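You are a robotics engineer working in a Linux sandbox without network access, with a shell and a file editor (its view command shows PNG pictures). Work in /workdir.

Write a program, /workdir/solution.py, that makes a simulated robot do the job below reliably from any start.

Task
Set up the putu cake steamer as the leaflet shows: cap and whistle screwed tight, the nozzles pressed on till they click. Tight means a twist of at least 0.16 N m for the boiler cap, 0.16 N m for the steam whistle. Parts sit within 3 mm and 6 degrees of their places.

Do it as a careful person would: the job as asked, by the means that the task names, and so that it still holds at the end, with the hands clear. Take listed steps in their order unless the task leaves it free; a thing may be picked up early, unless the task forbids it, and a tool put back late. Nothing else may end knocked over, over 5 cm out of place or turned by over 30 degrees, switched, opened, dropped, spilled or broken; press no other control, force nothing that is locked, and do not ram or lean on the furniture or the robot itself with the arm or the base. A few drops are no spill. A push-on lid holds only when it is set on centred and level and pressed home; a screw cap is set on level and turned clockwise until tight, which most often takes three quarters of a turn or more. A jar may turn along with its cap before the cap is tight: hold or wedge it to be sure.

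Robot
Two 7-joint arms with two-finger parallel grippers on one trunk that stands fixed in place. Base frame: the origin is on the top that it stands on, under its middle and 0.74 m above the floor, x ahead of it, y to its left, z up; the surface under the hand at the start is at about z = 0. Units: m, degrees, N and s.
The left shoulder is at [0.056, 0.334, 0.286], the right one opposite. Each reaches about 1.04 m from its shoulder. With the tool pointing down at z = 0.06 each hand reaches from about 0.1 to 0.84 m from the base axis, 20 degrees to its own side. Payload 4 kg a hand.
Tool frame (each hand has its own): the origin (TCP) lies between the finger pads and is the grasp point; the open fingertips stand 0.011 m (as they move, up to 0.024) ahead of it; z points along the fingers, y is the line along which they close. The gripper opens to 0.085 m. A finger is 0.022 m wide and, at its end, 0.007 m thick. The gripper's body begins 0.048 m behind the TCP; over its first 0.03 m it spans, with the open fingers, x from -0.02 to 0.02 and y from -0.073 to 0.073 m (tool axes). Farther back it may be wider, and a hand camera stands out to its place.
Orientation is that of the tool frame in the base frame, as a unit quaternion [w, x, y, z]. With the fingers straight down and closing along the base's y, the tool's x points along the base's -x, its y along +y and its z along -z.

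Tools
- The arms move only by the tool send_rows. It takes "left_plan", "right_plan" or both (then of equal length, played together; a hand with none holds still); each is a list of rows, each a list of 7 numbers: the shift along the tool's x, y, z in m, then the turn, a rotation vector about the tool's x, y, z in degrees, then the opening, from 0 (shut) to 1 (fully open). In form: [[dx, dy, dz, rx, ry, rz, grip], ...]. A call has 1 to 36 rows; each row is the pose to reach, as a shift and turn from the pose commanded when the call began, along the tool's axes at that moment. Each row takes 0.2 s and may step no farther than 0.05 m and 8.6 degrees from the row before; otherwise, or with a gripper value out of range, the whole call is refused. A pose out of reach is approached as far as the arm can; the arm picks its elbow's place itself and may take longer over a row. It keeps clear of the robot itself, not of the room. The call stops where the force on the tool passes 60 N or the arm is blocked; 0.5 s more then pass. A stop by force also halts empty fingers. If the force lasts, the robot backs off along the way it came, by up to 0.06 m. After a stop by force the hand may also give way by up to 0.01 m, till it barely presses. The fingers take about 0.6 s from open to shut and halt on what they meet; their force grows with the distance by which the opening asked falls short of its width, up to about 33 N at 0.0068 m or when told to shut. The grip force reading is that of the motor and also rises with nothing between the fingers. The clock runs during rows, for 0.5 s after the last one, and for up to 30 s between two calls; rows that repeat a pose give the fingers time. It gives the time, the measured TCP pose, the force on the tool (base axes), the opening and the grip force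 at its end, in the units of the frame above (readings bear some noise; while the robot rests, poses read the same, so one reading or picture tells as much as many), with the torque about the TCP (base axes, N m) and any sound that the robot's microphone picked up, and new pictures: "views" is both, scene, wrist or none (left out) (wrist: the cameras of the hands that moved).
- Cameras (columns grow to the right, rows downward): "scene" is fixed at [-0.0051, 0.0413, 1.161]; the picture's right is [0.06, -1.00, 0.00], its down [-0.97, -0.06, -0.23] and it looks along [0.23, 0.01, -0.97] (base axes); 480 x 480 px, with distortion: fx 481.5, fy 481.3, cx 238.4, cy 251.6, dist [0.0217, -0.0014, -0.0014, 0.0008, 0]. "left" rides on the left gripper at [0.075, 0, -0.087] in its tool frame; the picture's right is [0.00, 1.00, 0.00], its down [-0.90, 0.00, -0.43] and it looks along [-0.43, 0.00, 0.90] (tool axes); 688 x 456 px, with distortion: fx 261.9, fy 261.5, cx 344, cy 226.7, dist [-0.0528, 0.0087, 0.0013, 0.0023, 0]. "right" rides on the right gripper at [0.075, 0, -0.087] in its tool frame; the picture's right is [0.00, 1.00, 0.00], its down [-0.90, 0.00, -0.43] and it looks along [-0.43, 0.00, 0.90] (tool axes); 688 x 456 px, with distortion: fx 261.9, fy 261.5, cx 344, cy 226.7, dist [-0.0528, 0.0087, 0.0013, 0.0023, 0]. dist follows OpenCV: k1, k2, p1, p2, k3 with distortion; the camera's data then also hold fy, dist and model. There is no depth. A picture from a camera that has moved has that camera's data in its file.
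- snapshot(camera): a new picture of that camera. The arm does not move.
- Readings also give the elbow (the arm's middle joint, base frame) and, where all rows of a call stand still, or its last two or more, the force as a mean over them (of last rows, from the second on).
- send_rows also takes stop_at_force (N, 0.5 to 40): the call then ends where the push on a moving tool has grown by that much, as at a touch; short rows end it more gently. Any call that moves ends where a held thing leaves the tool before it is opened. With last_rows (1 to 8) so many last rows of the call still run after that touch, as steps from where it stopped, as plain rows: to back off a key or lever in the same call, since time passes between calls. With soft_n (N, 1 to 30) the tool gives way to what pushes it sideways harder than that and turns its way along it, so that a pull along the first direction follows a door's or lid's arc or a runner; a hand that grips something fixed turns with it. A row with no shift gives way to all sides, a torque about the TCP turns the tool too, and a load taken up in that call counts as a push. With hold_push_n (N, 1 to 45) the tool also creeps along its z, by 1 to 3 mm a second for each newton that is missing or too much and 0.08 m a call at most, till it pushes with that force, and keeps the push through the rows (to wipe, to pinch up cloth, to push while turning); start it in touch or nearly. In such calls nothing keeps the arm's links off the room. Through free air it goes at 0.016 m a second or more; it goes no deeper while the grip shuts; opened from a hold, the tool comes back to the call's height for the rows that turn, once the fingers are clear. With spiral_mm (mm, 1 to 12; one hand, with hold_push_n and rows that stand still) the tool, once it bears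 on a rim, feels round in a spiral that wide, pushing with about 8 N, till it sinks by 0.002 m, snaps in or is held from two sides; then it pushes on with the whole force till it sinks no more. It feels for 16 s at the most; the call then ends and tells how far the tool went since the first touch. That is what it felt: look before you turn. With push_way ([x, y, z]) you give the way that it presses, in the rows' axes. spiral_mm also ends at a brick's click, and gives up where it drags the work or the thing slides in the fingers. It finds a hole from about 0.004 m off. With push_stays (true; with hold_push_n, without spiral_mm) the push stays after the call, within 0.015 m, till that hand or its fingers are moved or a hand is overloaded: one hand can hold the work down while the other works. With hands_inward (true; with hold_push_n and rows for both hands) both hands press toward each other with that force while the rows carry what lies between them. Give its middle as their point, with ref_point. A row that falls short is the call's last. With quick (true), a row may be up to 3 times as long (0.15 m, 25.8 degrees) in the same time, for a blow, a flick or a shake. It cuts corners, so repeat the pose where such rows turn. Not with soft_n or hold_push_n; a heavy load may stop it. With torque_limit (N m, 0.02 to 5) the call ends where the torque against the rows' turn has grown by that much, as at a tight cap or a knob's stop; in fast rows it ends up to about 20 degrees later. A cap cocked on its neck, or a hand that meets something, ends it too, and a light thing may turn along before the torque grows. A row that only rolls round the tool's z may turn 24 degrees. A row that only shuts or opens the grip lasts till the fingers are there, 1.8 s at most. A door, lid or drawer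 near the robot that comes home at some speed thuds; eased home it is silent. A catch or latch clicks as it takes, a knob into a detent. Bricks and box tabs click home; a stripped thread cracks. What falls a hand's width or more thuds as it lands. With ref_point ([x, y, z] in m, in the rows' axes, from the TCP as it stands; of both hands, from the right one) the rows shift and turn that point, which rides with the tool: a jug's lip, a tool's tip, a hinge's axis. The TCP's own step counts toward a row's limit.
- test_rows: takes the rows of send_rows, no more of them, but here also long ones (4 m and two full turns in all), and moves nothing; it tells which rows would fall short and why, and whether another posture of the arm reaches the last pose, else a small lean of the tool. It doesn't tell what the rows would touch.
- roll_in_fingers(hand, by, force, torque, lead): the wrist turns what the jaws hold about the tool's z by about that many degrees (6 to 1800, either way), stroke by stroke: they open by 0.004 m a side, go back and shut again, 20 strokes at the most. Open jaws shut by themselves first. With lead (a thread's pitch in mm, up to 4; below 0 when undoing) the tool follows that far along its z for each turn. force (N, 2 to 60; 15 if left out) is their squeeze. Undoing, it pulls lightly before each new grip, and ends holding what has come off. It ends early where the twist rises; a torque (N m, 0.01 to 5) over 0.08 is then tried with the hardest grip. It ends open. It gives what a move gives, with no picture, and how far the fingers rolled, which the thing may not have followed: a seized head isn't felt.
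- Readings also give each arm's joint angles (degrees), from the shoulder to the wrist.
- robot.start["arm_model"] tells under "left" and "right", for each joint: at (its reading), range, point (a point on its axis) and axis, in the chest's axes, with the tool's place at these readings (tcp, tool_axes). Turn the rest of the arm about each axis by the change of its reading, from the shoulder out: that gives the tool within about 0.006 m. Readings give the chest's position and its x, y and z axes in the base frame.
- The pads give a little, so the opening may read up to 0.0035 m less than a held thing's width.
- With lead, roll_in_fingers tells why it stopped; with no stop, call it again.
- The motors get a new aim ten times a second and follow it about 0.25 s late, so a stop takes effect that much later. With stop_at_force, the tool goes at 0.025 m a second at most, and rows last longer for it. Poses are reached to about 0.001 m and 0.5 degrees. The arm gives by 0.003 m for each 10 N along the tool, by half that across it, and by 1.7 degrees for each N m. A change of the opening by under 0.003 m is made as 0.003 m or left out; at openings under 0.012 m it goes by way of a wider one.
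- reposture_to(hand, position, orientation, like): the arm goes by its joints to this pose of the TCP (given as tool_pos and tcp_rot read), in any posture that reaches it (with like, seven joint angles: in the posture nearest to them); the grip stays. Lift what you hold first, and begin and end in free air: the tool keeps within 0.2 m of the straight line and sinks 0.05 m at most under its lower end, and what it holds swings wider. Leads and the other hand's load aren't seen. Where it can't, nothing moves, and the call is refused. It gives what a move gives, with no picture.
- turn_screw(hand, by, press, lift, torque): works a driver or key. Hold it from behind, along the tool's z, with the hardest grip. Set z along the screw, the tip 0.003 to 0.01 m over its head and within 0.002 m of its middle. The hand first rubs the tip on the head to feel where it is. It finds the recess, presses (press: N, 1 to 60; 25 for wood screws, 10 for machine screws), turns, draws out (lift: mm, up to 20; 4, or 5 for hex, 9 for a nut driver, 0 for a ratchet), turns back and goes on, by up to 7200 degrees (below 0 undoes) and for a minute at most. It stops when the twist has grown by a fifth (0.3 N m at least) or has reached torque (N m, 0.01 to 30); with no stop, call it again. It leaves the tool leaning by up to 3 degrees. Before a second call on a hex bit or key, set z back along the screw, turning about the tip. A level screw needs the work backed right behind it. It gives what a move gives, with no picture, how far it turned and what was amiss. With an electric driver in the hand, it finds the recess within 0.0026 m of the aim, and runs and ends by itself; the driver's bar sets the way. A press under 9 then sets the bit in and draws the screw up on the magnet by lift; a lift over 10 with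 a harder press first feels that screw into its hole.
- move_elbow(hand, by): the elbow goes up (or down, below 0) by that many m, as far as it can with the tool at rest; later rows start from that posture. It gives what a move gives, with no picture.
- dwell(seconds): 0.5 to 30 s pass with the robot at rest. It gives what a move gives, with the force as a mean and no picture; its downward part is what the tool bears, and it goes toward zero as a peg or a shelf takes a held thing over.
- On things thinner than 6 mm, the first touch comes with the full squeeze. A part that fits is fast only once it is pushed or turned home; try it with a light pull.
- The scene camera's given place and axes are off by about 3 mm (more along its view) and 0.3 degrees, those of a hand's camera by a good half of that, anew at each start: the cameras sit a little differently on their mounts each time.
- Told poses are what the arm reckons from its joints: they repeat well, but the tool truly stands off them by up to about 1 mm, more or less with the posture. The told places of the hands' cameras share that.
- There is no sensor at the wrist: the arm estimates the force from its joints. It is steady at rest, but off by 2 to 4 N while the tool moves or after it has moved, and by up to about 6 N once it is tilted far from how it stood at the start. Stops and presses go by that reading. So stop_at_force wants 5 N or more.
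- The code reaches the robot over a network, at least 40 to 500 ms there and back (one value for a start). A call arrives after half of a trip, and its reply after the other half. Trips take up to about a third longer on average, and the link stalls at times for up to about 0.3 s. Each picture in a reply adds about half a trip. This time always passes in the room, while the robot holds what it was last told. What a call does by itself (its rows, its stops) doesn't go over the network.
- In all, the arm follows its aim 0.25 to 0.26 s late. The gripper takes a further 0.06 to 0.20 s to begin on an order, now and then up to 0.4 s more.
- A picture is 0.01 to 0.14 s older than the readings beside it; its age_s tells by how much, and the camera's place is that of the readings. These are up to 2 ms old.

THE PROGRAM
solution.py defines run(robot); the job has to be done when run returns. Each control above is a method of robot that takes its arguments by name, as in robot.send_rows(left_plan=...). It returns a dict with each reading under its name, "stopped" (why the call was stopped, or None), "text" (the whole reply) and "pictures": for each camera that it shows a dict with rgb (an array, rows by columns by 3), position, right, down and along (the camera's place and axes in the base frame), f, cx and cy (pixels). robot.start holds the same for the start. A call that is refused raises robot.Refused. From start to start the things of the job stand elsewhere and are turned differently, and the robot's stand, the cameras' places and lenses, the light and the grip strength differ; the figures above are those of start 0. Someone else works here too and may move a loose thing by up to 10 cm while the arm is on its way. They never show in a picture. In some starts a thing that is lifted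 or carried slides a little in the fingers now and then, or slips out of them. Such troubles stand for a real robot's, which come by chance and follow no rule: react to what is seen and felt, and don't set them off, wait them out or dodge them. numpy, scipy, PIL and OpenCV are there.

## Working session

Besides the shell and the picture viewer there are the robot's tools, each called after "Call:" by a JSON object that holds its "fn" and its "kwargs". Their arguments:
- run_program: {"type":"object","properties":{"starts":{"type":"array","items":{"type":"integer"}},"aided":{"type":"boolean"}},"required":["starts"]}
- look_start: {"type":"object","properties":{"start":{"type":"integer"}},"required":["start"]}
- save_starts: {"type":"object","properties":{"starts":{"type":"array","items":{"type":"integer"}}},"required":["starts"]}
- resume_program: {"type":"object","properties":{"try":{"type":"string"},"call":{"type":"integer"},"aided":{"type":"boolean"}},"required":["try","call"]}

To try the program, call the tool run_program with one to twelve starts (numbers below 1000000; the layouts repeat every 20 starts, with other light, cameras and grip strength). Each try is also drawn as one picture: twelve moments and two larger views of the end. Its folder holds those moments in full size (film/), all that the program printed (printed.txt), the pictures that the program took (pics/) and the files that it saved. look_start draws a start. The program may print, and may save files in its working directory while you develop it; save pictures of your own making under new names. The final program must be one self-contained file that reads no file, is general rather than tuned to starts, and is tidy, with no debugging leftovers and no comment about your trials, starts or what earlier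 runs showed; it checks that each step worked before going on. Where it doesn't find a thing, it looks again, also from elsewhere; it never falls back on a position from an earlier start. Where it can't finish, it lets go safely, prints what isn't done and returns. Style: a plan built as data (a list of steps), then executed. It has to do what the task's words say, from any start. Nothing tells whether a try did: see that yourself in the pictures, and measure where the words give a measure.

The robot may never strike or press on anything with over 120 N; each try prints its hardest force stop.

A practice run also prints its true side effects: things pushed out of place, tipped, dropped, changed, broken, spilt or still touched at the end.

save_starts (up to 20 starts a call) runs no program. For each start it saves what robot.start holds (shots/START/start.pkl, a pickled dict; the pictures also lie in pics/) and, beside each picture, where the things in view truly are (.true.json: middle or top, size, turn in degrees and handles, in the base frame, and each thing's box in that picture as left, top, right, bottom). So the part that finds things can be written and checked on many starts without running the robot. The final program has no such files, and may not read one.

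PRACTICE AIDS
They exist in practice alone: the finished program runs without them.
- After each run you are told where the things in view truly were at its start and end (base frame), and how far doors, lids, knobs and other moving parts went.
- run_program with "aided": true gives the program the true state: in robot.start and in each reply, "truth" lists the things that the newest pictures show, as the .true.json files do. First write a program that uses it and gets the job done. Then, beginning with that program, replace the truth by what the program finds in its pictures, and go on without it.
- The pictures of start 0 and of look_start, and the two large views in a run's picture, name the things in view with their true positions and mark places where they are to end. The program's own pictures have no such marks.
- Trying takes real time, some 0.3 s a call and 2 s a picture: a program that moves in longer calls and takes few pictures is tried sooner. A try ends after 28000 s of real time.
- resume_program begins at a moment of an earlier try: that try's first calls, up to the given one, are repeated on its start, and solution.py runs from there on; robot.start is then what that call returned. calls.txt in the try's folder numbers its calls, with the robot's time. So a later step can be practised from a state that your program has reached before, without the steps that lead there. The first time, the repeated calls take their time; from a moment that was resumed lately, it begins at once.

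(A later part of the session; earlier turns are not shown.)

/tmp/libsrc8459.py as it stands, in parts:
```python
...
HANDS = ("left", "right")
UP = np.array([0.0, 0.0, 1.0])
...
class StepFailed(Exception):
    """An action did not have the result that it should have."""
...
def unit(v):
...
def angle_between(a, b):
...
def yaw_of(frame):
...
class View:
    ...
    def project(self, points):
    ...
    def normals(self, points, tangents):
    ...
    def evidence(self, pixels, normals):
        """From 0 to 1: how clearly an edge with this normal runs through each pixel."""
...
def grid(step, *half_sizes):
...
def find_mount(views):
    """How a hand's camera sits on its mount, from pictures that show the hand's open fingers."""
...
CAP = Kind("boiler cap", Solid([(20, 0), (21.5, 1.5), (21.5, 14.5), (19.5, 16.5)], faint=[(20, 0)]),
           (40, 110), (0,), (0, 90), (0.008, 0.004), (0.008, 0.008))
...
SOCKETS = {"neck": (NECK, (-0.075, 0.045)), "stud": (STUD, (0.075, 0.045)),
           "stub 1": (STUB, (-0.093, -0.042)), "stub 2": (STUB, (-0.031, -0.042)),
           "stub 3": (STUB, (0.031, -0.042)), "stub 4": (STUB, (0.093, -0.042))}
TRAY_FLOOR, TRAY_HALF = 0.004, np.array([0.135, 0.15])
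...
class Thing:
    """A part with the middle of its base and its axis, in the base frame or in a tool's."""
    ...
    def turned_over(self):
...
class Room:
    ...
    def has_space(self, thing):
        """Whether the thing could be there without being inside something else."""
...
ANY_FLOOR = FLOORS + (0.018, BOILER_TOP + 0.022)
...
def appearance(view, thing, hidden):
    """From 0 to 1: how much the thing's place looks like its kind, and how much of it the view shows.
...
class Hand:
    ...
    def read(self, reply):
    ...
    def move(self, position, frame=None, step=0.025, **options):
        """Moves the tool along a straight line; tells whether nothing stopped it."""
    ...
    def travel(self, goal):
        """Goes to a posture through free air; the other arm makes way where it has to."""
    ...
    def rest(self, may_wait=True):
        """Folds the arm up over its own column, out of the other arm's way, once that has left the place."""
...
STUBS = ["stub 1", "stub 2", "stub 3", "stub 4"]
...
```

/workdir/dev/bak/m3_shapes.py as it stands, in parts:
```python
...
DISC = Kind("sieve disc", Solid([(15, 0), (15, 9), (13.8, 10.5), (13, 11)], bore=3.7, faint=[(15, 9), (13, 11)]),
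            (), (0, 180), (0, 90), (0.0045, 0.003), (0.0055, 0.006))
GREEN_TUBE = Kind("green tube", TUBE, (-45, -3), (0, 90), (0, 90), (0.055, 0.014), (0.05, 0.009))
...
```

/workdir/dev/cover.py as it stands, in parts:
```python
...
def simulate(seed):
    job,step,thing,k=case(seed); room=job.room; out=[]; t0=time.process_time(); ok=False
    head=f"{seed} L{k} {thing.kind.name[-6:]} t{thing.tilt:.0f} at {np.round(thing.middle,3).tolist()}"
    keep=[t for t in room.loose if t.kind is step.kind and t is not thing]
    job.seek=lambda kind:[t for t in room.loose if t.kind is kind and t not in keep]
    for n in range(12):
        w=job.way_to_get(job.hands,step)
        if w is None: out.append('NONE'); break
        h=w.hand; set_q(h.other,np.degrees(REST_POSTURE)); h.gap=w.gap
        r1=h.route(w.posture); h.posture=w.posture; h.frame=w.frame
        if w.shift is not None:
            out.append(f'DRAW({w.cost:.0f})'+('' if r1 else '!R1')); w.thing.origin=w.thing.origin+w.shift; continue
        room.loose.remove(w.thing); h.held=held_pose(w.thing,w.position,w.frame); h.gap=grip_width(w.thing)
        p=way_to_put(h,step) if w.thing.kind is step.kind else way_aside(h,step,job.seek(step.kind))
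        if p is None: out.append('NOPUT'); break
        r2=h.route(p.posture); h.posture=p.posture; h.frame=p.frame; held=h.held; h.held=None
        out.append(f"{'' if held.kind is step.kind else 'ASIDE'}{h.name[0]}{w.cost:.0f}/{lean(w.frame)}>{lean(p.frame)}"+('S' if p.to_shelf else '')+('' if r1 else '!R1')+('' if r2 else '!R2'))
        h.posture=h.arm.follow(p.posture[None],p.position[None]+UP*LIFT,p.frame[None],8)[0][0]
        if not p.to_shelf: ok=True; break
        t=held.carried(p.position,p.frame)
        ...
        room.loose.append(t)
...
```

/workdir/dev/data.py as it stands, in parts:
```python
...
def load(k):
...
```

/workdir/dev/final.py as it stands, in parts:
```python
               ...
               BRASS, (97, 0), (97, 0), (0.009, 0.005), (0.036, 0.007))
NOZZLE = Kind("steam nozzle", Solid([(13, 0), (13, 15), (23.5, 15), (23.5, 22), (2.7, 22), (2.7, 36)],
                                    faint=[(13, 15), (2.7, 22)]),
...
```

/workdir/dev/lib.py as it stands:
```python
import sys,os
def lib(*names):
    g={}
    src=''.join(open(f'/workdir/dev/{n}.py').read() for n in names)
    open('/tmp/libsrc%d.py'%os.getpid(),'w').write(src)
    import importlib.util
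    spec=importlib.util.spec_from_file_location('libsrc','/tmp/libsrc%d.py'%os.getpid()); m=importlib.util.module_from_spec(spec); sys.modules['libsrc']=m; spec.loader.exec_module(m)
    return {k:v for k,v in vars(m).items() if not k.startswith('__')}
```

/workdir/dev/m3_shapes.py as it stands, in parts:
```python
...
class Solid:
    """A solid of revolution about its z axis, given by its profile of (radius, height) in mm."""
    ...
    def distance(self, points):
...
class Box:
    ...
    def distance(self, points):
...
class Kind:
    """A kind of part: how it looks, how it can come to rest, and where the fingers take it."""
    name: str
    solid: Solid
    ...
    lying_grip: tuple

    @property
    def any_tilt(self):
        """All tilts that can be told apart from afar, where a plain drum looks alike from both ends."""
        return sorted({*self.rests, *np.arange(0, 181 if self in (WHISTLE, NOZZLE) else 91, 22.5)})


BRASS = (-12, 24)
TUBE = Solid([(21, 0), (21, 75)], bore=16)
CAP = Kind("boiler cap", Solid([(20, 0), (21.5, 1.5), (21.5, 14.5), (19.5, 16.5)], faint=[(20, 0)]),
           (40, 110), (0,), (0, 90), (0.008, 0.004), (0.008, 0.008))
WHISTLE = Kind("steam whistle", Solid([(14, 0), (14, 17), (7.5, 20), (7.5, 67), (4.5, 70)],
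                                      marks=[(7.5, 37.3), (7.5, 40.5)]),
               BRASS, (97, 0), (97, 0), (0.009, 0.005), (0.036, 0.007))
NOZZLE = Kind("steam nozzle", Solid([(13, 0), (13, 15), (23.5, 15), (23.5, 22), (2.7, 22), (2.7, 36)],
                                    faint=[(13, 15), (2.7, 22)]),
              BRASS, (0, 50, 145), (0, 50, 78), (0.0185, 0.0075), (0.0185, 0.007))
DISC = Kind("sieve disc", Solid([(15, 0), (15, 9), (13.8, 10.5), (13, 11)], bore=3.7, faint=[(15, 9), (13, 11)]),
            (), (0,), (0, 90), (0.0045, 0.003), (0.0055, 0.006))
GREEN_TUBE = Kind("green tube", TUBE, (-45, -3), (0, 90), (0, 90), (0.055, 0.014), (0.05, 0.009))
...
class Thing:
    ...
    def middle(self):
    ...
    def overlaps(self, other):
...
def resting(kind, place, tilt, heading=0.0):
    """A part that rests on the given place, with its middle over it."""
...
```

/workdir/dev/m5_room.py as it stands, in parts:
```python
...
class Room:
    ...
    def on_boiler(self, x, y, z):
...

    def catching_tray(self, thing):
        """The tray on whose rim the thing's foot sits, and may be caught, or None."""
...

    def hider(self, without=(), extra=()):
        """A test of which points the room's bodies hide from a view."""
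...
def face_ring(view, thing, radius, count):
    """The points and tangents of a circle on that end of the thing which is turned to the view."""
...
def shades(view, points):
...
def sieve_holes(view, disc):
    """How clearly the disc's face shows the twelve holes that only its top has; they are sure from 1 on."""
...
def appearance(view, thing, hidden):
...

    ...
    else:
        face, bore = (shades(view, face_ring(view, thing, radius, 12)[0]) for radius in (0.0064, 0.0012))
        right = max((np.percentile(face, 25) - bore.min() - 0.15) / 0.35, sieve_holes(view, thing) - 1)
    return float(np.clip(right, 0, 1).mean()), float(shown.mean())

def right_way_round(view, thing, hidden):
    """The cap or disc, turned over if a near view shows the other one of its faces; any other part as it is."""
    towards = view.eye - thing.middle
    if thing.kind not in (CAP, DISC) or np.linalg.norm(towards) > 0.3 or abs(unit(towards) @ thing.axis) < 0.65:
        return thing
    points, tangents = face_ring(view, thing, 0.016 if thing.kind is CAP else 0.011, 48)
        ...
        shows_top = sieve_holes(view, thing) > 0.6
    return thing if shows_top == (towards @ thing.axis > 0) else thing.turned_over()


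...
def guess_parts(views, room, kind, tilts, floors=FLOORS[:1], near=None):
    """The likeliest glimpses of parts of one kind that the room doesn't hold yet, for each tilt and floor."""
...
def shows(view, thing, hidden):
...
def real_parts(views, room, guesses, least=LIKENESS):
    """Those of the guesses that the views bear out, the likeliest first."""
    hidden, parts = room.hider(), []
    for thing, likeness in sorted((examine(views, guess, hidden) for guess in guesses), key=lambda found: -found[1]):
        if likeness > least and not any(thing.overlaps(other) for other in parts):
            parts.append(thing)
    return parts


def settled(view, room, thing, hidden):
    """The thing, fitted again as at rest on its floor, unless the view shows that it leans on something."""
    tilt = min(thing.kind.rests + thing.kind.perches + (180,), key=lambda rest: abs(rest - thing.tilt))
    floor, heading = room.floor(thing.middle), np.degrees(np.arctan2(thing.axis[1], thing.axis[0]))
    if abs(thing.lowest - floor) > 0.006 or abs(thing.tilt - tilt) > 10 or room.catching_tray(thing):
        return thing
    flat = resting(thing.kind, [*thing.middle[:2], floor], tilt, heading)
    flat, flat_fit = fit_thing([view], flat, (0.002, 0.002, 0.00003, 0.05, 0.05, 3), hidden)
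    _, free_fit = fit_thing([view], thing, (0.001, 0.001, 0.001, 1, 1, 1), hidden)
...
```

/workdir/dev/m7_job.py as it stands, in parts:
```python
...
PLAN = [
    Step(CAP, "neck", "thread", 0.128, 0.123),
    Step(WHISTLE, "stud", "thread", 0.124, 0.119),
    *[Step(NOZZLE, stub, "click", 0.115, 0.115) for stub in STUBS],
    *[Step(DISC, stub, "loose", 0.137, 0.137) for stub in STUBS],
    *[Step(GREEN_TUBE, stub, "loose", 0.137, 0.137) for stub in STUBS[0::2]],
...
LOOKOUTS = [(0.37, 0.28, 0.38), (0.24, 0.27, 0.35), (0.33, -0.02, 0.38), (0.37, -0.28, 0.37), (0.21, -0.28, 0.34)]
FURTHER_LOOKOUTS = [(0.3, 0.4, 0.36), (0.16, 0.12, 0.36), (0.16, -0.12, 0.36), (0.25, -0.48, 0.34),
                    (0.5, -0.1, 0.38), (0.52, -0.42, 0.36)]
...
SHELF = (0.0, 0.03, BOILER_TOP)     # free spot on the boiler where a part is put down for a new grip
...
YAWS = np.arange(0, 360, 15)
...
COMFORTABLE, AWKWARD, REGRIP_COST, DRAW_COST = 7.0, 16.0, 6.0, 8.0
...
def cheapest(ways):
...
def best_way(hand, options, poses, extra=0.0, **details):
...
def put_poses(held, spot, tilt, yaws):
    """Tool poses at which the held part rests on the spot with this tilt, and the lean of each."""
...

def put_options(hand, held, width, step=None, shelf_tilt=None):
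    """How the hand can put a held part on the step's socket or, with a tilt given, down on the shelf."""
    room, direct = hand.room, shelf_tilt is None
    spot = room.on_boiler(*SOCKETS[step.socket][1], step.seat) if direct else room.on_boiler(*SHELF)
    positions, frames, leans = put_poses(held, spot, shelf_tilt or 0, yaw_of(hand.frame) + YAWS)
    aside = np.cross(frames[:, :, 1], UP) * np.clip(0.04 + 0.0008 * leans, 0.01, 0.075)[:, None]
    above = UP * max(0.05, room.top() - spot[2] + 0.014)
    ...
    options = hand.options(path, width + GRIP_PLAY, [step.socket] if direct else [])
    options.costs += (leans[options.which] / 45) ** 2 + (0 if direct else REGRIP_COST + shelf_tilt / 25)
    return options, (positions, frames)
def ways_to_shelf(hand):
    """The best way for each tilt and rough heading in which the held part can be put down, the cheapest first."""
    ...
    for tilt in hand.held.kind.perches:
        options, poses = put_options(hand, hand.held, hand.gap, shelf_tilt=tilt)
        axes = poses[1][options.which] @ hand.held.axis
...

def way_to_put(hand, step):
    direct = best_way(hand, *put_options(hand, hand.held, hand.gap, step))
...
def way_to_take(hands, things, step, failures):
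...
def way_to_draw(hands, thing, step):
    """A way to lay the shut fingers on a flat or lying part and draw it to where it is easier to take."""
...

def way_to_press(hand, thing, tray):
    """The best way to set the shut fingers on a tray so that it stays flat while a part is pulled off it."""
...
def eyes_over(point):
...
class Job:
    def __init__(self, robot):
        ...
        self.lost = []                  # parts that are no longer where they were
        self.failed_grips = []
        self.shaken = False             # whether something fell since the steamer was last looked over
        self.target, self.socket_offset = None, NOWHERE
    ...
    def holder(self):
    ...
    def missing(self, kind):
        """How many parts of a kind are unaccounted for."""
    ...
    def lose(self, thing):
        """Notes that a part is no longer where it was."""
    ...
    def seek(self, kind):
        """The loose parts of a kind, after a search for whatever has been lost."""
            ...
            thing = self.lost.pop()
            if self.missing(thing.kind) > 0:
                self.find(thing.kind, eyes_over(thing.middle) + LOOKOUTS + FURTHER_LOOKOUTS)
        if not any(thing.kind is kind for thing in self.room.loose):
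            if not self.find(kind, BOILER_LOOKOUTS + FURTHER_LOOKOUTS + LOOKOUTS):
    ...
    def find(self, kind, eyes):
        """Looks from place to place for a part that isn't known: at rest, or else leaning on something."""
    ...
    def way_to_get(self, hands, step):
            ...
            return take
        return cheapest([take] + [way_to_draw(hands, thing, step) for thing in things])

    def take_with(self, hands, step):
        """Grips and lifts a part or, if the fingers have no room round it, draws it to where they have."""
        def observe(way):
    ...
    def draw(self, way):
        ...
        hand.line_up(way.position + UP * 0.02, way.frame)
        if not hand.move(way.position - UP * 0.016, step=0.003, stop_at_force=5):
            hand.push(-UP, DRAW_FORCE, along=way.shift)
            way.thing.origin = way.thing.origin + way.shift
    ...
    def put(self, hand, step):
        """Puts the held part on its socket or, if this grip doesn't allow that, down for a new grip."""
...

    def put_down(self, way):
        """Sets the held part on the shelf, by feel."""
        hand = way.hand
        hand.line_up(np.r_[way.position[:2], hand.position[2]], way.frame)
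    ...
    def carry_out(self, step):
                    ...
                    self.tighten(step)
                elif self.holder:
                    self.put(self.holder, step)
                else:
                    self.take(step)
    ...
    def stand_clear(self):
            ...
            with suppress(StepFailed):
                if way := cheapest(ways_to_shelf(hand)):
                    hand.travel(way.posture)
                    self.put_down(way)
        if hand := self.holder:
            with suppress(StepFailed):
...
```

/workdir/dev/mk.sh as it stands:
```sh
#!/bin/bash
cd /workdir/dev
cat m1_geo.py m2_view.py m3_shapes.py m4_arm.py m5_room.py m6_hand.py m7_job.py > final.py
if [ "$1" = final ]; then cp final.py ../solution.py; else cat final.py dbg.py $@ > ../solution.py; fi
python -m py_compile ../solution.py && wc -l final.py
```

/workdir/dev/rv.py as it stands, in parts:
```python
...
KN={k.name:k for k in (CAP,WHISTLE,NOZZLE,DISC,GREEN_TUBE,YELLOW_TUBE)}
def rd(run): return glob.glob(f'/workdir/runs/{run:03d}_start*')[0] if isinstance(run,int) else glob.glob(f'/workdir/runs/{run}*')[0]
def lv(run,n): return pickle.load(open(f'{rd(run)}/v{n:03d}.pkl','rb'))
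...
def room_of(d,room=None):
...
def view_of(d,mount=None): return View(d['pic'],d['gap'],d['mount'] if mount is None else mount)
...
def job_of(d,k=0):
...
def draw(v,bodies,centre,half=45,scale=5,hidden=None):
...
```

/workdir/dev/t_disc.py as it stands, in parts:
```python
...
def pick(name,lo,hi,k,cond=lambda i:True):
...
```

View /tmp/a.png

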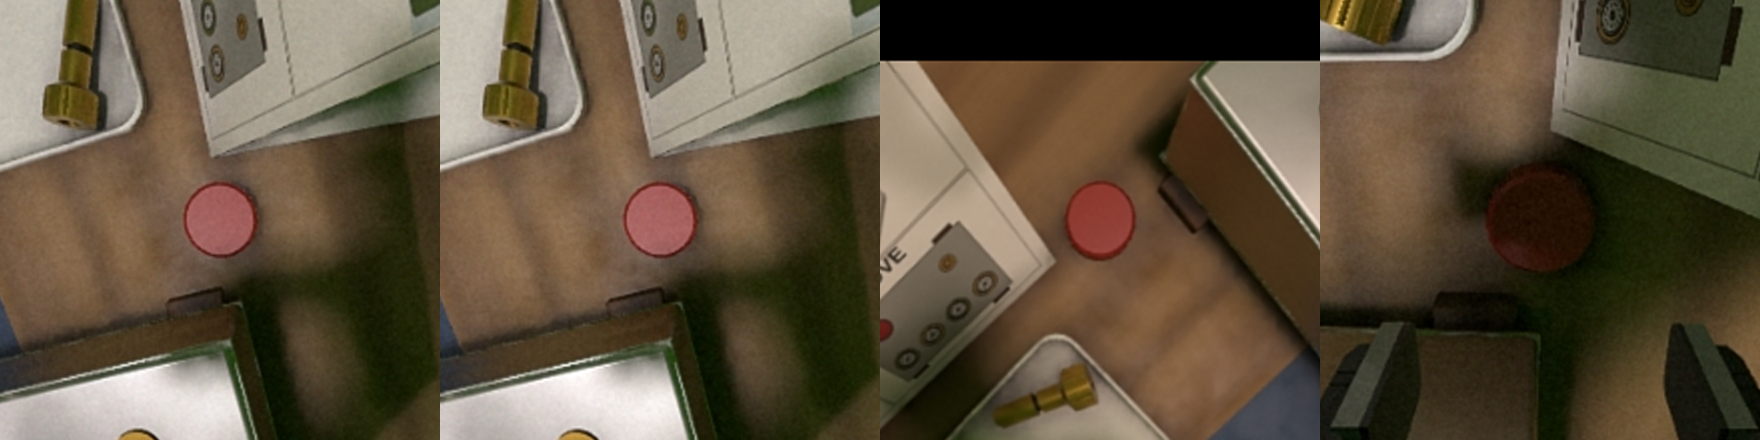

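```bash
cd /workdir/dev && export OMP_NUM_THREADS=1 && for f in m3_shapes m5_room m6_hand m7_job; do cp $f.py bak/$f.c9b.py; done && python - <<'E'
def sub(f,old,new):
    s=open(f).read(); assert s.count(old)==1,(f,old,s.count(old)); open(f,'w').write(s.replace(old,new))
sub('m3_shapes.py','''CAP = Kind("boiler cap", Solid([(20, 0), (21.5, 1.5), (21.5, 14.5), (19.5, 16.5)], faint=[(20, 0)]),
           (40, 110), (0,), (0, 90)''','''CAP = Kind("boiler cap", Solid([(20, 0), (21.5, 1.5), (21.5, 14.5), (19.5, 16.5)], marks=[(16.7, 0)], faint=[(20, 0)]),
           (40, 110), (0, 180), (0, 90)''')
sub('m3_shapes.py',"(), (0,), (0, 90)","(), (0, 180), (0, 90)")
sub('m3_shapes.py','''        """All tilts that can be told apart from afar, where a plain drum looks alike from both ends."""
        return sorted({*self.rests, *np.arange(0, 181 if self in (WHISTLE, NOZZLE) else 91, 22.5)})''','''        """All tilts that can be told apart; a tube looks alike from both ends."""
        return sorted({*self.rests, *np.arange(0, 91 if self.solid is TUBE else 181, 22.5)})''')
sub('m5_room.py','''    def catching_tray(self, thing):''','''    def holds_up(self, thing):
        """Whether the thing could stay as it is: at rest on its floor, or leaning on something."""
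        floor = self.floor(thing.middle)
        if abs(thing.tilt - thing.rest_tilt) < 10 and abs(thing.lowest - floor) < 0.007:
            return True
        outline = np.vstack([thing.outline(thing.middle + UP), thing.outline(thing.middle - UP)])
        return bool((self.distance(outline, [thing])[outline[:, 2] > floor + 0.006] < 0.004).any())

    def catching_tray(self, thing):''')
sub('m3_shapes.py','''    @property
    def grip(self):''','''    @property
    def rest_tilt(self):
        """The nearest tilt in which it can rest by itself."""
        return min(self.kind.rests + self.kind.perches + (180,), key=lambda rest: abs(rest - self.tilt))

    @property
    def grip(self):''')
sub('m5_room.py','''    tilt = min(thing.kind.rests + thing.kind.perches + (180,), key=lambda rest: abs(rest - thing.tilt))
    floor, heading = room.floor(thing.middle), np.degrees(np.arctan2(thing.axis[1], thing.axis[0]))
    if abs(thing.lowest - floor) > 0.006 or abs(thing.tilt - tilt) > 10 or room.catching_tray(thing):
        return thing
    flat = resting(thing.kind, [*thing.middle[:2], floor], tilt, heading)
''','''    floor, heading = room.floor(thing.middle), np.degrees(np.arctan2(thing.axis[1], thing.axis[0]))
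    if abs(thing.lowest - floor) > 0.006 or abs(thing.tilt - thing.rest_tilt) > 10 or room.catching_tray(thing):
        return thing
    flat = resting(thing.kind, [*thing.middle[:2], floor], thing.rest_tilt, heading)
''')
sub('m5_room.py','''    hidden, parts = room.hider(), []
    for thing, likeness in sorted((examine(views, guess, hidden) for guess in guesses), key=lambda found: -found[1]):
        if likeness > least and not any(thing.overlaps(other) for other in parts):
            parts.append(thing)
    return parts
''','''    hidden, parts = room.hider(), []
    found = [examine(views, guess, hidden) for guess in guesses]
    for thing, likeness in sorted(found, key=lambda part: -part[1] * (1 if room.holds_up(part[0]) else 0.7)):
        if likeness > least and not any(thing.overlaps(other) for other in parts):
            for view in views:
                thing = right_way_round(view, thing, hidden)
            parts.append(thing)
    return parts
''')
sub('m5_room.py','''        face, bore = (shades(view, face_ring(view, thing, radius, 12)[0]) for radius in (0.0064, 0.0012))
        right = max((np.percentile(face, 25) - bore.min() - 0.15) / 0.35, sieve_holes(view, thing) - 1)
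''','''        face, *bore = (shades(view, face_ring(view, thing, radius, 12)[0]) for radius in (0.0064, 0.0012, 0.0032))
        right = max((np.percentile(face, 25) - np.min(bore) - 0.15) / 0.35, sieve_holes(view, thing) - 1)
''')
E
./mk.sh; cat > t_inv4.py <<'E'
"""Both hypotheses for caps and discs that lie flat, either way up."""
from rv import *
import sys,collections
part=int(sys.argv[1]); out=[]
runs=sorted(glob.glob('/workdir/runs/02[5-8]_start*'))
for r in runs[part::2]:
    run=r.split('/')[-1]; seen=collections.Counter()
    for f in sorted(glob.glob(r+'/v*.pkl')):
        d=pickle.load(open(f,'rb')); n=int(f[-7:-4]); eye=np.array(d['pic']['position']); v=None
        if d['held'] or d['boiler'] is None: continue
        for t in d['truth'] or []:
            if t['name'] not in('boiler cap','sieve disc') or 5<t['tilt']<175: continue
            c=np.array(t['centre']); dist=np.linalg.norm(eye-c); inv=t['tilt']>90
            if c[2]>0.126 or dist>0.4 or angle_between(eye-c,UP)>50: continue
            key=(t['name'],inv,dist<0.3,c[2]>0.1)
            if seen[key]>=(20 if inv else 3): continue
            v=v or view_of(d); room=room_of(d); kind=KN[t['name']]
            room.loose=[x for x in room.loose if np.linalg.norm(x.middle-c)>0.035 or x.kind is not kind]; hid=room.hider()
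            if not shows(v,resting(kind,[*c[:2],room.floor(c)],180),hid): continue
            seen[key]+=1; res=[]
            for tl in (0,180):
                x,l=examine([v],resting(kind,[*c[:2],room.floor(c)],tl),hid); res+=[l,right_way_round(v,x,hid).tilt>90]
                ring=face_ring(v,x,0.0167,48)
                res+=[sieve_holes(v,x) if kind is DISC else v.evidence(v.project(ring[0]),v.normals(*ring)).mean()]
            out.append((run,n,t['name'],inv,dist,c[2]>0.1,*res))
pickle.dump(out,open(f'/tmp/inv4_{part}.pkl','wb'))
E
(python t_inv4.py 0 & python t_inv4.py 1; wait); cat > t_inv5.py <<'E'
import pickle,numpy as np,collections
o=pickle.load(open('/tmp/inv4_0.pkl','rb'))+pickle.load(open('/tmp/inv4_1.pkl','rb'))
g=collections.defaultdict(list)
for r in o: g[(r[2],'inv' if r[3] else 'up','near' if r[4]<0.3 else 'far')].append(r[6:])
P=lambda a:np.round(np.percentile(a,[0,10,50,90,100]),2)
for k in sorted(g):
    a=np.array(g[k],float); pick=a[:,3]>a[:,0]; fin=np.where(pick,a[:,4],a[:,1])
    print(k,len(a),'\n   L0',P(a[:,0]),'L180',P(a[:,3]),'picks180',pick.sum(),'final180',fin.sum(),'\n   cue0',P(a[:,2]),'cue180',P(a[:,5]))
E
python t_inv5.py
```

```text
2091 final.py
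('boiler cap', 'inv', 'far') 21 
   L0 [0.19 0.33 0.58 0.62 0.67] L180 [0.32 0.45 0.73 0.8  0.81] picks180 21 final180 21.0 
   cue0 [0.56 0.75 0.84 0.91 0.98] cue180 [0.67 0.8  0.85 0.92 0.98]
('boiler cap', 'inv', 'near') 39 
   L0 [0.1  0.24 0.34 0.52 0.59] L180 [0.17 0.36 0.54 0.69 0.73] picks180 39 final180 39.0 
   cue0 [0.42 0.48 0.68 0.91 0.96] cue180 [0.69 0.73 0.85 0.95 0.97]
('boiler cap', 'up', 'far') 14 
   L0 [0.52 0.53 0.57 0.68 0.79] L180 [0.38 0.42 0.46 0.49 0.53] picks180 0 final180 0.0 
   cue0 [0.06 0.08 0.18 0.42 0.46] cue180 [0.14 0.14 0.41 0.48 0.5 ]
('boiler cap', 'up', 'near') 35 
   L0 [0.09 0.51 0.62 0.7  0.74] L180 [0.07 0.24 0.46 0.54 0.57] picks180 0 final180 0.0 
   cue0 [0.   0.01 0.03 0.09 0.15] cue180 [0.01 0.01 0.05 0.32 0.4 ]
('sieve disc', 'inv', 'far') 20 
   L0 [0.37 0.37 0.41 0.45 0.49] L180 [0.5  0.59 0.73 0.78 0.81] picks180 20 final180 20.0 
   cue0 [0.05 0.07 0.1  0.21 0.34] cue180 [0.05 0.05 0.1  0.24 1.69]
('sieve disc', 'inv', 'near') 20 
   L0 [0.2  0.28 0.37 0.41 0.43] L180 [0.16 0.36 0.69 0.77 0.82] picks180 19 final180 20.0 
   cue0 [0.04 0.04 0.06 0.1  0.15] cue180 [0.03 0.04 0.06 0.13 0.15]
('sieve disc', 'up', 'far') 65 
   L0 [0.43 0.56 0.65 0.74 0.78] L180 [0.31 0.43 0.63 0.84 0.91] picks180 32 final180 32.0 
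   cue0 [ 0.12  0.73  3.55  5.71 11.66] cue180 [0.13 0.74 3.16 4.94 7.69]
('sieve disc', 'up', 'near') 78 
   L0 [0.33 0.52 0.63 0.73 0.87] L180 [0.18 0.35 0.57 0.72 0.8 ] picks180 27 final180 1.0 
   cue0 [ 0.85  3.52  7.01 11.66 13.27] cue180 [ 0.45  3.04  5.99 11.02 13.47]
```

```bash
cd /workdir/dev && export OMP_NUM_THREADS=1 && python - <<'E'
def sub(f,old,new):
    s=open(f).read(); assert s.count(old)==1,(f,old,s.count(old)); open(f,'w').write(s.replace(old,new))
sub('m5_room.py','''    """The cap or disc, turned over if a near view shows the other one of its faces; any other part as it is."""
    towards = view.eye - thing.middle
    if thing.kind not in (CAP, DISC) or np.linalg.norm(towards) > 0.3 or abs(unit(towards) @ thing.axis) < 0.65:
''','''    """The cap or disc, turned over if the view shows the other one of its faces; any other part as it is.

    From afar only the top is known for sure.
    """
    towards = view.eye - thing.middle
    if thing.kind not in (CAP, DISC) or np.linalg.norm(towards) > 0.4 or abs(unit(towards) @ thing.axis) < 0.65:
''')
sub('m5_room.py','''    return thing if shows_top == (towards @ thing.axis > 0) else thing.turned_over()
''','''    sure = shows_top or np.linalg.norm(towards) < 0.3
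    return thing.turned_over() if sure and shows_top != (towards @ thing.axis > 0) else thing
''')

sub('m7_job.py','''def put_options(hand, held, width, step=None, shelf_tilt=None):
    """How the hand can put a held part on the step's socket or, with a tilt given, down on the shelf."""
    room, direct = hand.room, shelf_tilt is None
    spot = room.on_boiler(*SOCKETS[step.socket][1], step.seat) if direct else room.on_boiler(*SHELF)
    positions, frames, leans = put_poses(held, spot, shelf_tilt or 0, yaw_of(hand.frame) + YAWS)
''','''def put_options(hand, held, width, step=None, tilt=None, spot=None):
    """How the hand can put a held part on the step's socket or, with a tilt given, down on the spot or shelf."""
    room, direct = hand.room, tilt is None
    if spot is None:
        spot = room.on_boiler(*SOCKETS[step.socket][1], step.seat) if direct else room.on_boiler(*SHELF)
    positions, frames, leans = put_poses(held, spot, tilt or 0, yaw_of(hand.frame) + YAWS)
''')
sub('m7_job.py',"REGRIP_COST + shelf_tilt / 25","REGRIP_COST + tilt / 25")
sub('m7_job.py',"put_options(hand, hand.held, hand.gap, shelf_tilt=tilt)","put_options(hand, hand.held, hand.gap, tilt=tilt)")
sub('m7_job.py','''def way_to_put(hand, step):''','''def way_aside(hand):
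    """A way to put the held part down on an open spot of a tray, away from where it is, or else on the shelf."""
    room, ways = hand.room, []
    for origin, frame in room.trays:
        spots = origin + grid(0.03, 0.09, 0.09, 0) @ frame.T + UP * TRAY_FLOOR
        near = np.array([hand.position] + [thing.middle for thing in room.loose])[:, :2]
        apart = np.minimum(spatial.distance.cdist(spots[:, :2], near).min(1), room.distance(spots + UP * 0.12))
        for i, tilt in product(np.argsort(-apart)[:6], hand.held.kind.perches):
            if apart[i] > 0.06:
                ways.append(best_way(hand, *put_options(hand, hand.held, hand.gap, tilt=tilt, spot=spots[i]),
                                     0.5 / apart[i]))
    return cheapest(ways) or cheapest(ways_to_shelf(hand))


def way_to_put(hand, step):''')
sub('m7_job.py','''def way_to_press(hand''','''def way_to_clear(hands, thing, step):
    """A way to take a part of another kind that stands too close to the thing."""
    room, ways = hands[0].room, []
    for other in [other for other in room.loose if other.kind is not thing.kind]:
        apart, its_step = np.linalg.norm(other.middle - thing.middle), next(s for s in PLAN if s.kind is other.kind)
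        if apart < 0.1 and (way := way_to_take(hands, [other], its_step, [])):
            room.loose.remove(other)
            take = way_to_take(hands, [thing], step, [])
            room.loose.append(other)
            ways.append(replace(way, cost=way.cost + DRAW_COST + (take.cost if take else 100 + 500 * apart)))
    return cheapest(ways)


def way_to_press(hand''')
sub('m7_job.py','''        return cheapest([take] + [way_to_draw(hands, thing, step) for thing in things])
''','''        return cheapest([take] + [way(hands, thing, step) for way in (way_to_draw, way_to_clear) for thing in things])
''')
sub('m7_job.py','''        """Grips and lifts a part or, if the fingers have no room round it, draws it to where they have."""''',
'''        """Grips and lifts a part; if the fingers have no room round it, draws it along or lifts its neighbour."""''')
sub('m7_job.py','''        if not hand.move(way.position - UP * 0.016, step=0.003, stop_at_force=5):
''','''        if not hand.move(way.position - UP * 0.025, step=0.003, stop_at_force=5):
''')
sub('m7_job.py','''    def put_down(self, way):
        """Sets the held part on the shelf, by feel."""
''','''    def put_aside(self, hand):
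        """Gets the held part out of the way."""
        if not (way := way_aside(hand)):
            raise StepFailed(f"there is no room for the {hand.held.kind.name}")
        hand.other.rest()
        hand.travel(way.posture)
        self.put_down(way)

    def put_down(self, way):
        """Sets the held part down, by feel."""
''')
sub('m7_job.py','''                elif self.holder:
                    self.put(self.holder, step)
''','''                elif self.holder and self.holder.held.kind is not step.kind:
                    self.put_aside(self.holder)
                elif self.holder:
                    self.put(self.holder, step)
''')
sub('m7_job.py','''                if way := cheapest(ways_to_shelf(hand)):
                    hand.travel(way.posture)
                    self.put_down(way)
''','''                self.put_aside(hand)
''')
sub('m7_job.py','''        self.failed_grips = []
''','''        self.faint = set()              # parts that seemed gone, but were found again in the same place
        self.failed_grips = []
''')
sub('m7_job.py','''            if self.missing(thing.kind) > 0:
                self.find(thing.kind, eyes_over(thing.middle) + LOOKOUTS + FURTHER_LOOKOUTS)
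''','''            eyes = eyes_over(thing.middle) + LOOKOUTS + FURTHER_LOOKOUTS
            if self.missing(thing.kind) > 0 and self.find(thing.kind, eyes):
                self.faint.update(found for found in self.room.loose[-1:]
                                  if np.linalg.norm(found.middle - thing.middle) < 0.005)
''')
sub('m7_job.py','''                continue
            room.loose.remove(thing)
            moved = real_parts([view], room, guess_parts([view], room, thing.kind, thing.kind.rests))[:1]
            room.loose += moved or [thing]
            if thing is target and not moved:
                self.lose(thing)
''','''            elif thing not in self.faint:
                room.loose.remove(thing)
                moved = real_parts([view], room, guess_parts([view], room, thing.kind, thing.kind.rests))[:1]
                room.loose += moved or [thing]
                if thing is target and not moved:
                    self.lose(thing)
''')
sub('cover.py',"way_aside(h,step,job.seek(step.kind))","way_aside(h)")
sub('cover.py',"if not p.to_shelf: ok=True; break","if not p.to_shelf and held.kind is step.kind: ok=True; break")
E
./mk.sh; cat > t_hem.py <<'E'
from cover import *
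import cover
def case2(a):
    run,n,k,si=a; d=lv(run,n); job=job_of(d,k); step=PLAN[si]
    c=[t for t in job.room.loose if t.kind is step.kind]
    return job,step,c[-1],k
cover.case=case2
import re
for run,k,si in (('028_start23',3,9),('027_start36',16,9),('028_start27',7,0)):
    n=max(int(f[-7:-4]) for f in glob.glob(rd(run)+'/v*.pkl'))
    while not any(t[0]==PLAN[si].kind.name for t in lv(run,n)['loose']): n-=1
    if 'cap' in PLAN[si].kind.name:
        d=lv(run,n)
    simulate((run,n,k,si))
E
python t_hem.py; cat t_find.py | head -40
```

```text
2134 final.py
ok   ('028_start23', 148, 3, 9) L3 e disc t1 at [0.35, -0.23, 0.01] 8s ASIDEr13/0>0 r3/0>1
ok   ('027_start36', 135, 16, 9) L16 e disc t1 at [0.4, -0.358, 0.009] 8s ASIDEr13/0>1 r3/-14>-13
ok   ('028_start27', 38, 7, 0) L7 er cap t160 at [0.31, -0.147, 0.018] 20s ASIDEr145/0>1 DRAW(25) r15/-33>38S r6/-24>66
"""Finder test: likeness of true and false candidates in stored surveys."""
from rv import *
from data import load,KS
import sys,libsrc
def survey_views(key):
    if key.isdigit() and len(key)<3:
        S,T=load(int(key)); V=[View(p,0.085,np.zeros(6)) for h,p,_ in S]; H=[s[0] for s in S]
    else:
        D=[lv(key,n) for n in range(1,6)]; V=[view_of(d) for d in D]; H=[d['hand'] for d in D]; T=[]
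        for d in D:
            for t in d['truth']:
                if not any(o['name']==t['name'] and np.linalg.norm(np.subtract(o['centre'],t['centre']))<0.012 for o in T): T.append(t)
    for h in HANDS: find_mount([v for v,s in zip(V,H) if s==h])
    return V,T
for key in sys.argv[1:]:
    V,T=survey_views(key); room=Room(); t0=time.process_time()
    room.leaflet=find_leaflet(V) or room.leaflet
    for name, normal, stretch in (("left", LEVEL[1], (0.05, 0.42)), ("back", LEVEL[0], (-0.4, 0.0))): room.walls[name]=find_wall(V,normal,stretch) or room.walls[name]
    room.boiler=find_boiler(V,room); room.trays=find_trays(V,room); tb=[t for t in T if t['name']=='steamer boiler'][0]
    out=[f"{key} wall {room.walls['left'][0].middle[0]-.5:.3f} {room.walls['back'][0].middle[0]-.5:.3f} leaf {room.leaflet[1][0]:.3f} boil {np.linalg.norm(room.boiler[0][:2]-tb['centre'][:2])*1000:.1f} tr{len(room.trays)}"]
    for kind,n,word in ((GREEN_TUBE,2,'green'),(YELLOW_TUBE,2,'yellow'),(WHISTLE,1,'whistle'),(NOZZLE,4,'nozzle'),(CAP,1,'cap'),(DISC,4,'disc')):
        keep=libsrc.LIKENESS; libsrc.LIKENESS=0.05; P=find_parts(V,room,kind,kind.rests[:1]); libsrc.LIKENESS=keep
        hid=room.hider(); tr=[]; fa=[0]
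        for p in P[:n+3]:
            l=examine(V,p,hid,search=0)[1]; e=min([np.linalg.norm(p.middle[:2]-t['centre'][:2]) for t in T if word in t['name']]+[1])
            (tr.append((l,e,p)) if e<0.008 else fa.append(l))
        room.loose+=[p for l,e,p in tr if l>keep]
        out.append(f"{word[:3]}{len(tr)}:{min([t[0] for t in tr]+[1]):.2f}/{max(fa):.2f} e{max([t[1] for t in tr]+[0])*1000:.0f}")
    print(' '.join(out),f'{time.process_time()-t0:.0f}s',flush=True)
```

```bash
cd /workdir/dev && export OMP_NUM_THREADS=1 && cat > t_sv.py <<'E'
from rv import *
import sys
def survey_views(key):
    D=[lv(key,n) for n in range(1,6)]; V=[view_of(d) for d in D]; H=[d['hand'] for d in D]; T=[]
    for d in D:
        for t in d['truth']:
            if not any(o['name']==t['name'] and np.linalg.norm(np.subtract(o['centre'],t['centre']))<0.012 for o in T): T.append(t)
    for h in HANDS: find_mount([v for v,s in zip(V,H) if s==h])
    return V,T
runs=[r.split('/')[-1] for r in sorted(glob.glob('/workdir/runs/02[5-8]_start*'))]
for key in runs[int(sys.argv[1])::2]:
    V,T=survey_views(key); room=room_of(lv(key,6)); room.loose=[t for t in room.loose if t.kind not in (CAP,DISC)]; out=[key]
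    for kind,n,word in ((CAP,1,'cap'),(DISC,4,'disc')):
        P=real_parts(V,room,guess_parts(V,room,kind,kind.rests[:1]),0.05); hid=room.hider(); tr=[]; fa=[0]
        for p in P[:n+3]:
            l=examine(V,p,hid,search=0)[1]; e=min([np.linalg.norm(p.middle[:2]-t['centre'][:2]) for t in T if word in t['name']]+[1])
            (tr.append((l,e,p)) if e<0.008 else fa.append(l))
        room.loose+=[p for l,e,p in tr]
        out.append(f"{word[:3]}{len(tr)}:{min([t[0] for t in tr]+[1]):.2f}/{max(fa):.2f} flip{sum(t[2].tilt>90 for t in tr)}")
    # bare nozzles
    L=[];E=[]
    for f in sorted(glob.glob(rd(key)+'/v*.pkl')):
        d=pickle.load(open(f,'rb'))
        bare=[s for s in STUBS if [k for k,_ in d['stacks'][s]]==['steam nozzle']]
        if not bare or d['held'] or len(L)>14: continue
        room=room_of(d); v=view_of(d)
        for s in bare:
            t=Thing(DISC,room.on_boiler(*SOCKETS[s][1],0.137),UP); hid=room.hider([s])
            if np.linalg.norm(v.eye-t.middle)<0.35 and shows(v,t,hid) and not any(x['name']=='sieve disc' and np.linalg.norm(x['centre']-t.middle)<0.02 for x in d['truth']):
                L.append(examine([v],t,hid)[1]); E.append(examine([v],t,hid,(0.002, 0.002, 0.001, 3, 3, 1),search=0,expected=True)[1])
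    print(*out,'bare',len(L),np.round(sorted(L)[-2:],2),np.round(sorted(E)[-2:],2),flush=True)
E
(python t_sv.py 0 & python t_sv.py 1; wait)
```

```text
025_start10 cap1:0.64/0.00 flip0 dis3:0.60/0.31 flip0 bare 15 [0.19 0.2 ] [0.2  0.21]
025_start12 cap1:0.76/0.00 flip0 dis3:0.63/0.13 flip0 bare 14 [0.17 0.17] [0.16 0.21]
025_start13 cap1:0.57/0.00 flip0 dis4:0.55/0.11 flip0 bare 10 [0.16 0.19] [0.16 0.22]
025_start5 cap1:0.69/0.00 flip0 dis4:0.65/0.00 flip0 bare 17 [0.19 0.2 ] [0.17 0.17]
025_start8 cap1:0.70/0.00 flip0 dis4:0.54/0.00 flip0 bare 16 [0.16 0.18] [0.16 0.19]
025_start9 cap1:0.75/0.00 flip0 dis4:0.66/0.14 flip0 bare 12 [0.2  0.21] [0.2  0.23]
026_start15 cap1:0.51/0.00 flip0 dis3:0.58/0.19 flip0 bare 15 [0.18 0.23] [0.18 0.21]
026_start16 cap1:0.62/0.09 flip0 dis3:0.63/0.00 flip0 bare 13 [0.17 0.23] [0.18 0.22]
026_start17 cap1:0.54/0.00 flip0 dis4:0.60/0.00 flip0 bare 10 [0.19 0.22] [0.16 0.23]
026_start18 cap1:0.63/0.00 flip0 dis4:0.50/0.17 flip0 bare 11 [0.18 0.21] [0.16 0.25]
026_start19 cap1:0.62/0.00 flip0 dis4:0.57/0.06 flip0 bare 11 [0.15 0.24] [0.16 0.24]
026_start20 cap1:0.69/0.00 flip0 dis4:0.61/0.36 flip0 bare 15 [0.19 0.25] [0.18 0.19]
027_start22 cap1:0.66/0.00 flip0 dis4:0.57/0.00 flip0 bare 16 [0.15 0.16] [0.19 0.19]
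027_start24 cap1:0.65/0.00 flip0 dis4:0.64/0.06 flip0 bare 16 [0.18 0.18] [0.2  0.21]
027_start26 cap1:0.69/0.00 flip0 dis3:0.64/0.25 flip0 bare 16 [0.17 0.18] [0.17 0.19]
027_start29 cap1:0.73/0.00 flip0 dis4:0.61/0.00 flip0 bare 16 [0.13 0.18] [0.15 0.17]
027_start33 cap1:0.66/0.00 flip0 dis4:0.63/0.11 flip0 bare 15 [0.15 0.27] [0.19 0.27]
027_start36 cap1:0.60/0.13 flip0 dis4:0.33/0.30 flip0 bare 15 [0.21 0.24] [0.25 0.26]
028_start23 cap1:0.65/0.00 flip0 dis4:0.62/0.16 flip0 bare 15 [0.15 0.18] [0.16 0.17]
028_start24 cap1:0.64/0.00 flip0 dis4:0.63/0.00 flip0 bare 16 [0.2  0.21] [0.21 0.23]
028_start27 cap1:0.70/0.00 flip0 dis3:0.61/0.14 flip0 bare 0 [] []
028_start31 cap1:0.67/0.00 flip0 dis4:0.63/0.00 flip0 bare 15 [0.18 0.2 ] [0.18 0.2 ]
028_start36 cap1:0.60/0.12 flip0 dis3:0.58/0.30 flip0 bare 15 [0.22 0.24] [0.22 0.24]
028_start38 cap1:0.50/0.00 flip0 dis4:0.53/0.26 flip0 bare 0 [] []
```

```bash
cd /workdir/dev && export OMP_NUM_THREADS=1 && cat > t_sv2.py <<'E'
from rv import *
import sys,libsrc
exec(open('t_sv.py').read().split('runs=')[0].split('import sys')[1])
ims=[]
for key in ('026_start20','025_start10','028_start36','027_start36','028_start38'):
    V,T=survey_views(key); room=room_of(lv(key,6)); room.loose=[t for t in room.loose if t.kind not in (DISC,)]; hid=room.hider()
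    P=real_parts(V,room,guess_parts(V,room,DISC,(0,)),0.25)
    for p in P:
        l=examine(V,p,hid,search=0)[1]
        if l<0.45:
            e=min([np.linalg.norm(p.middle[:2]-t['centre'][:2]) for t in T if 'disc' in t['name']]+[1])
            vs=[v for v in V if shows(v,p,hid)]
            print(key,np.round(p.middle,3),round(l,2),round(e,3),[round(appearance(v,p,hid)[0],2) for v in vs])
            ims.append(cv2.resize(draw(vs[0],[p.body],p.middle,half=30,scale=4),(240,240)))
cv2.imwrite('/tmp/a.png',np.hstack(ims)[...,::-1])
E
python t_sv2.py
```

```text
025_start10 [ 0.312 -0.364  0.01 ] 0.31 0.099 [1.0]
028_start36 [ 0.438 -0.457  0.01 ] 0.3 0.157 [1.0, 1.0]
027_start36 [ 0.253 -0.519  0.01 ] 0.33 0.005 [1.0]
027_start36 [ 0.438 -0.457  0.009] 0.3 0.157 [1.0, 1.0]
```

View /tmp/a.png

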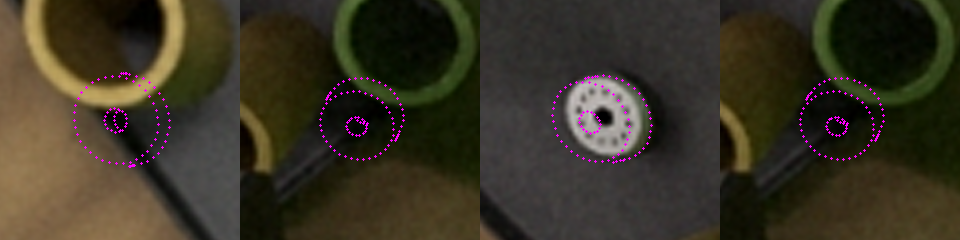

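```bash
cd /workdir/dev && export OMP_NUM_THREADS=1 && sed -i 's/np.percentile(face, 25) - np.min(bore) - 0.15/np.percentile(face, 8) - np.min(bore) - 0.15/' m5_room.py && ./mk.sh && sed -i 's/len(L)>14/len(L)>-1/' t_sv.py && (python t_sv.py 0 & python t_sv.py 1; wait) | cut -d' ' -f1,4,5 | tr '\n' ';'; echo; (python t_inv4.py 0 & python t_inv4.py 1; wait); python t_inv5.py | grep -A1 disc
```

```text
2134 final.py
025_start10 dis3:0.60/0.31 flip0;025_start12 dis3:0.63/0.00 flip0;025_start13 dis4:0.55/0.00 flip0;025_start5 dis4:0.65/0.00 flip0;025_start8 dis4:0.54/0.00 flip0;025_start9 dis4:0.66/0.00 flip0;026_start15 dis3:0.58/0.00 flip0;026_start16 dis3:0.63/0.00 flip0;026_start17 dis4:0.60/0.00 flip0;026_start18 dis4:0.50/0.00 flip0;026_start19 dis4:0.57/0.00 flip0;026_start20 dis4:0.61/0.00 flip0;027_start22 dis4:0.57/0.00 flip0;027_start24 dis4:0.64/0.00 flip0;027_start26 dis3:0.64/0.00 flip0;027_start29 dis3:0.61/0.00 flip0;027_start33 dis4:0.63/0.00 flip0;027_start36 dis2:0.59/0.00 flip0;028_start23 dis3:0.62/0.00 flip0;028_start24 dis4:0.63/0.00 flip0;028_start27 dis3:0.61/0.00 flip0;028_start31 dis4:0.63/0.00 flip0;028_start36 dis3:0.58/0.16 flip0;028_start38 dis4:0.53/0.00 flip0;
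('sieve disc', 'inv', 'far') 20 
   L0 [0.03 0.36 0.4  0.45 0.49] L180 [0.5  0.59 0.73 0.78 0.81] picks180 20 final180 20.0 
--
('sieve disc', 'inv', 'near') 20 
   L0 [0.12 0.25 0.37 0.41 0.43] L180 [0.   0.36 0.69 0.77 0.82] picks180 19 final180 20.0 
--
('sieve disc', 'up', 'far') 65 
   L0 [0.43 0.56 0.65 0.74 0.78] L180 [0.31 0.43 0.63 0.84 0.91] picks180 32 final180 8.0 
--
('sieve disc', 'up', 'near') 78 
   L0 [0.33 0.52 0.63 0.73 0.87] L180 [0.18 0.35 0.57 0.72 0.8 ] picks180 27 final180 1.0 
```

```bash
cd /workdir/dev && export OMP_NUM_THREADS=1 && cat > t_edge.py <<'E'
from rv import *
cases=[c for c in pickle.load(open('/tmp/inv.pkl','rb')) if c[0]=='028_start38' and c[4]<100]
for run,n,name,c,tilt,dist in cases[:14]:
    d=lv(run,n); room=room_of(d); v=view_of(d); hid=room.hider()
    true=resting(CAP,[*c[:2],0.004],90,0); 
    best=max((examine([v],resting(CAP,[*c[:2],0.004],90,h),hid) for h in range(0,360,15)),key=lambda x:x[1])
    a=appearance(v,best[0],hid)
    g=guess_parts([v],room,CAP,CAP.any_tilt,ANY_FLOOR)
    print(n,round(dist,2),round(angle_between(v.eye-c,UP)),'L',round(best[1],2),np.round(best[0].axis,2),'app',np.round(a,2),'space',room.has_space(best[0]),'guesses',[(round(x.tilt),np.round(np.linalg.norm(x.middle-c),3)) for x in g][:4])
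E
python t_edge.py
```

```text
40 0.41 43 L 0.25 [-0.99 -0.1  -0.01] app [0.54 0.89] space False guesses [(45, np.float64(0.018)), (45, np.float64(0.034)), (90, np.float64(0.014)), (90, np.float64(0.028))]
41 0.5 46 L 0.0 [1. 0. 0.] app [0. 0.] space False guesses []
42 0.43 30 L 0.48 [ 1.   0.1 -0. ] app [0.88 0.68] space False guesses [(68, np.float64(0.015)), (68, np.float64(0.017)), (90, np.float64(0.013)), (180, np.float64(0.023))]
45 0.51 46 L 0.0 [1. 0. 0.] app [0. 0.] space False guesses []
46 0.36 19 L 0.5 [ 1.    0.07 -0.  ] app [1.   0.59] space False guesses []
47 0.4 38 L 0.0 [1. 0. 0.] app [1.   0.05] space False guesses []
50 0.5 48 L 0.0 [1. 0. 0.] app [0. 0.] space False guesses [(90, np.float64(0.473))]
51 0.38 34 L 0.0 [1. 0. 0.] app [0. 0.] space False guesses []
52 0.45 38 L 0.0 [1. 0. 0.] app [0. 0.] space False guesses []
53 0.35 15 L 0.49 [ 1.   -0.02  0.  ] app [1.   0.92] space False guesses [(45, np.float64(0.022)), (45, np.float64(0.016)), (45, np.float64(0.025)), (45, np.float64(0.027))]
54 0.31 6 L 0.42 [-1.   -0.02 -0.01] app [1.   0.85] space False guesses [(45, np.float64(0.006)), (45, np.float64(0.012)), (45, np.float64(0.023)), (45, np.float64(0.014))]
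55 0.35 12 L 0.51 [-1.   -0.09 -0.  ] app [1.  0.6] space False guesses [(90, np.float64(0.012)), (90, np.float64(0.018))]
56 0.55 47 L 0.56 [ 0.99 -0.15 -0.  ] app [1.   0.53] space False guesses [(0, np.float64(0.021)), (0, np.float64(0.017)), (0, np.float64(0.026)), (23, np.float64(0.011))]
58 0.46 35 L 0.0 [1. 0. 0.] app [1.  0.4] space False guesses [(90, np.float64(0.038))]
```

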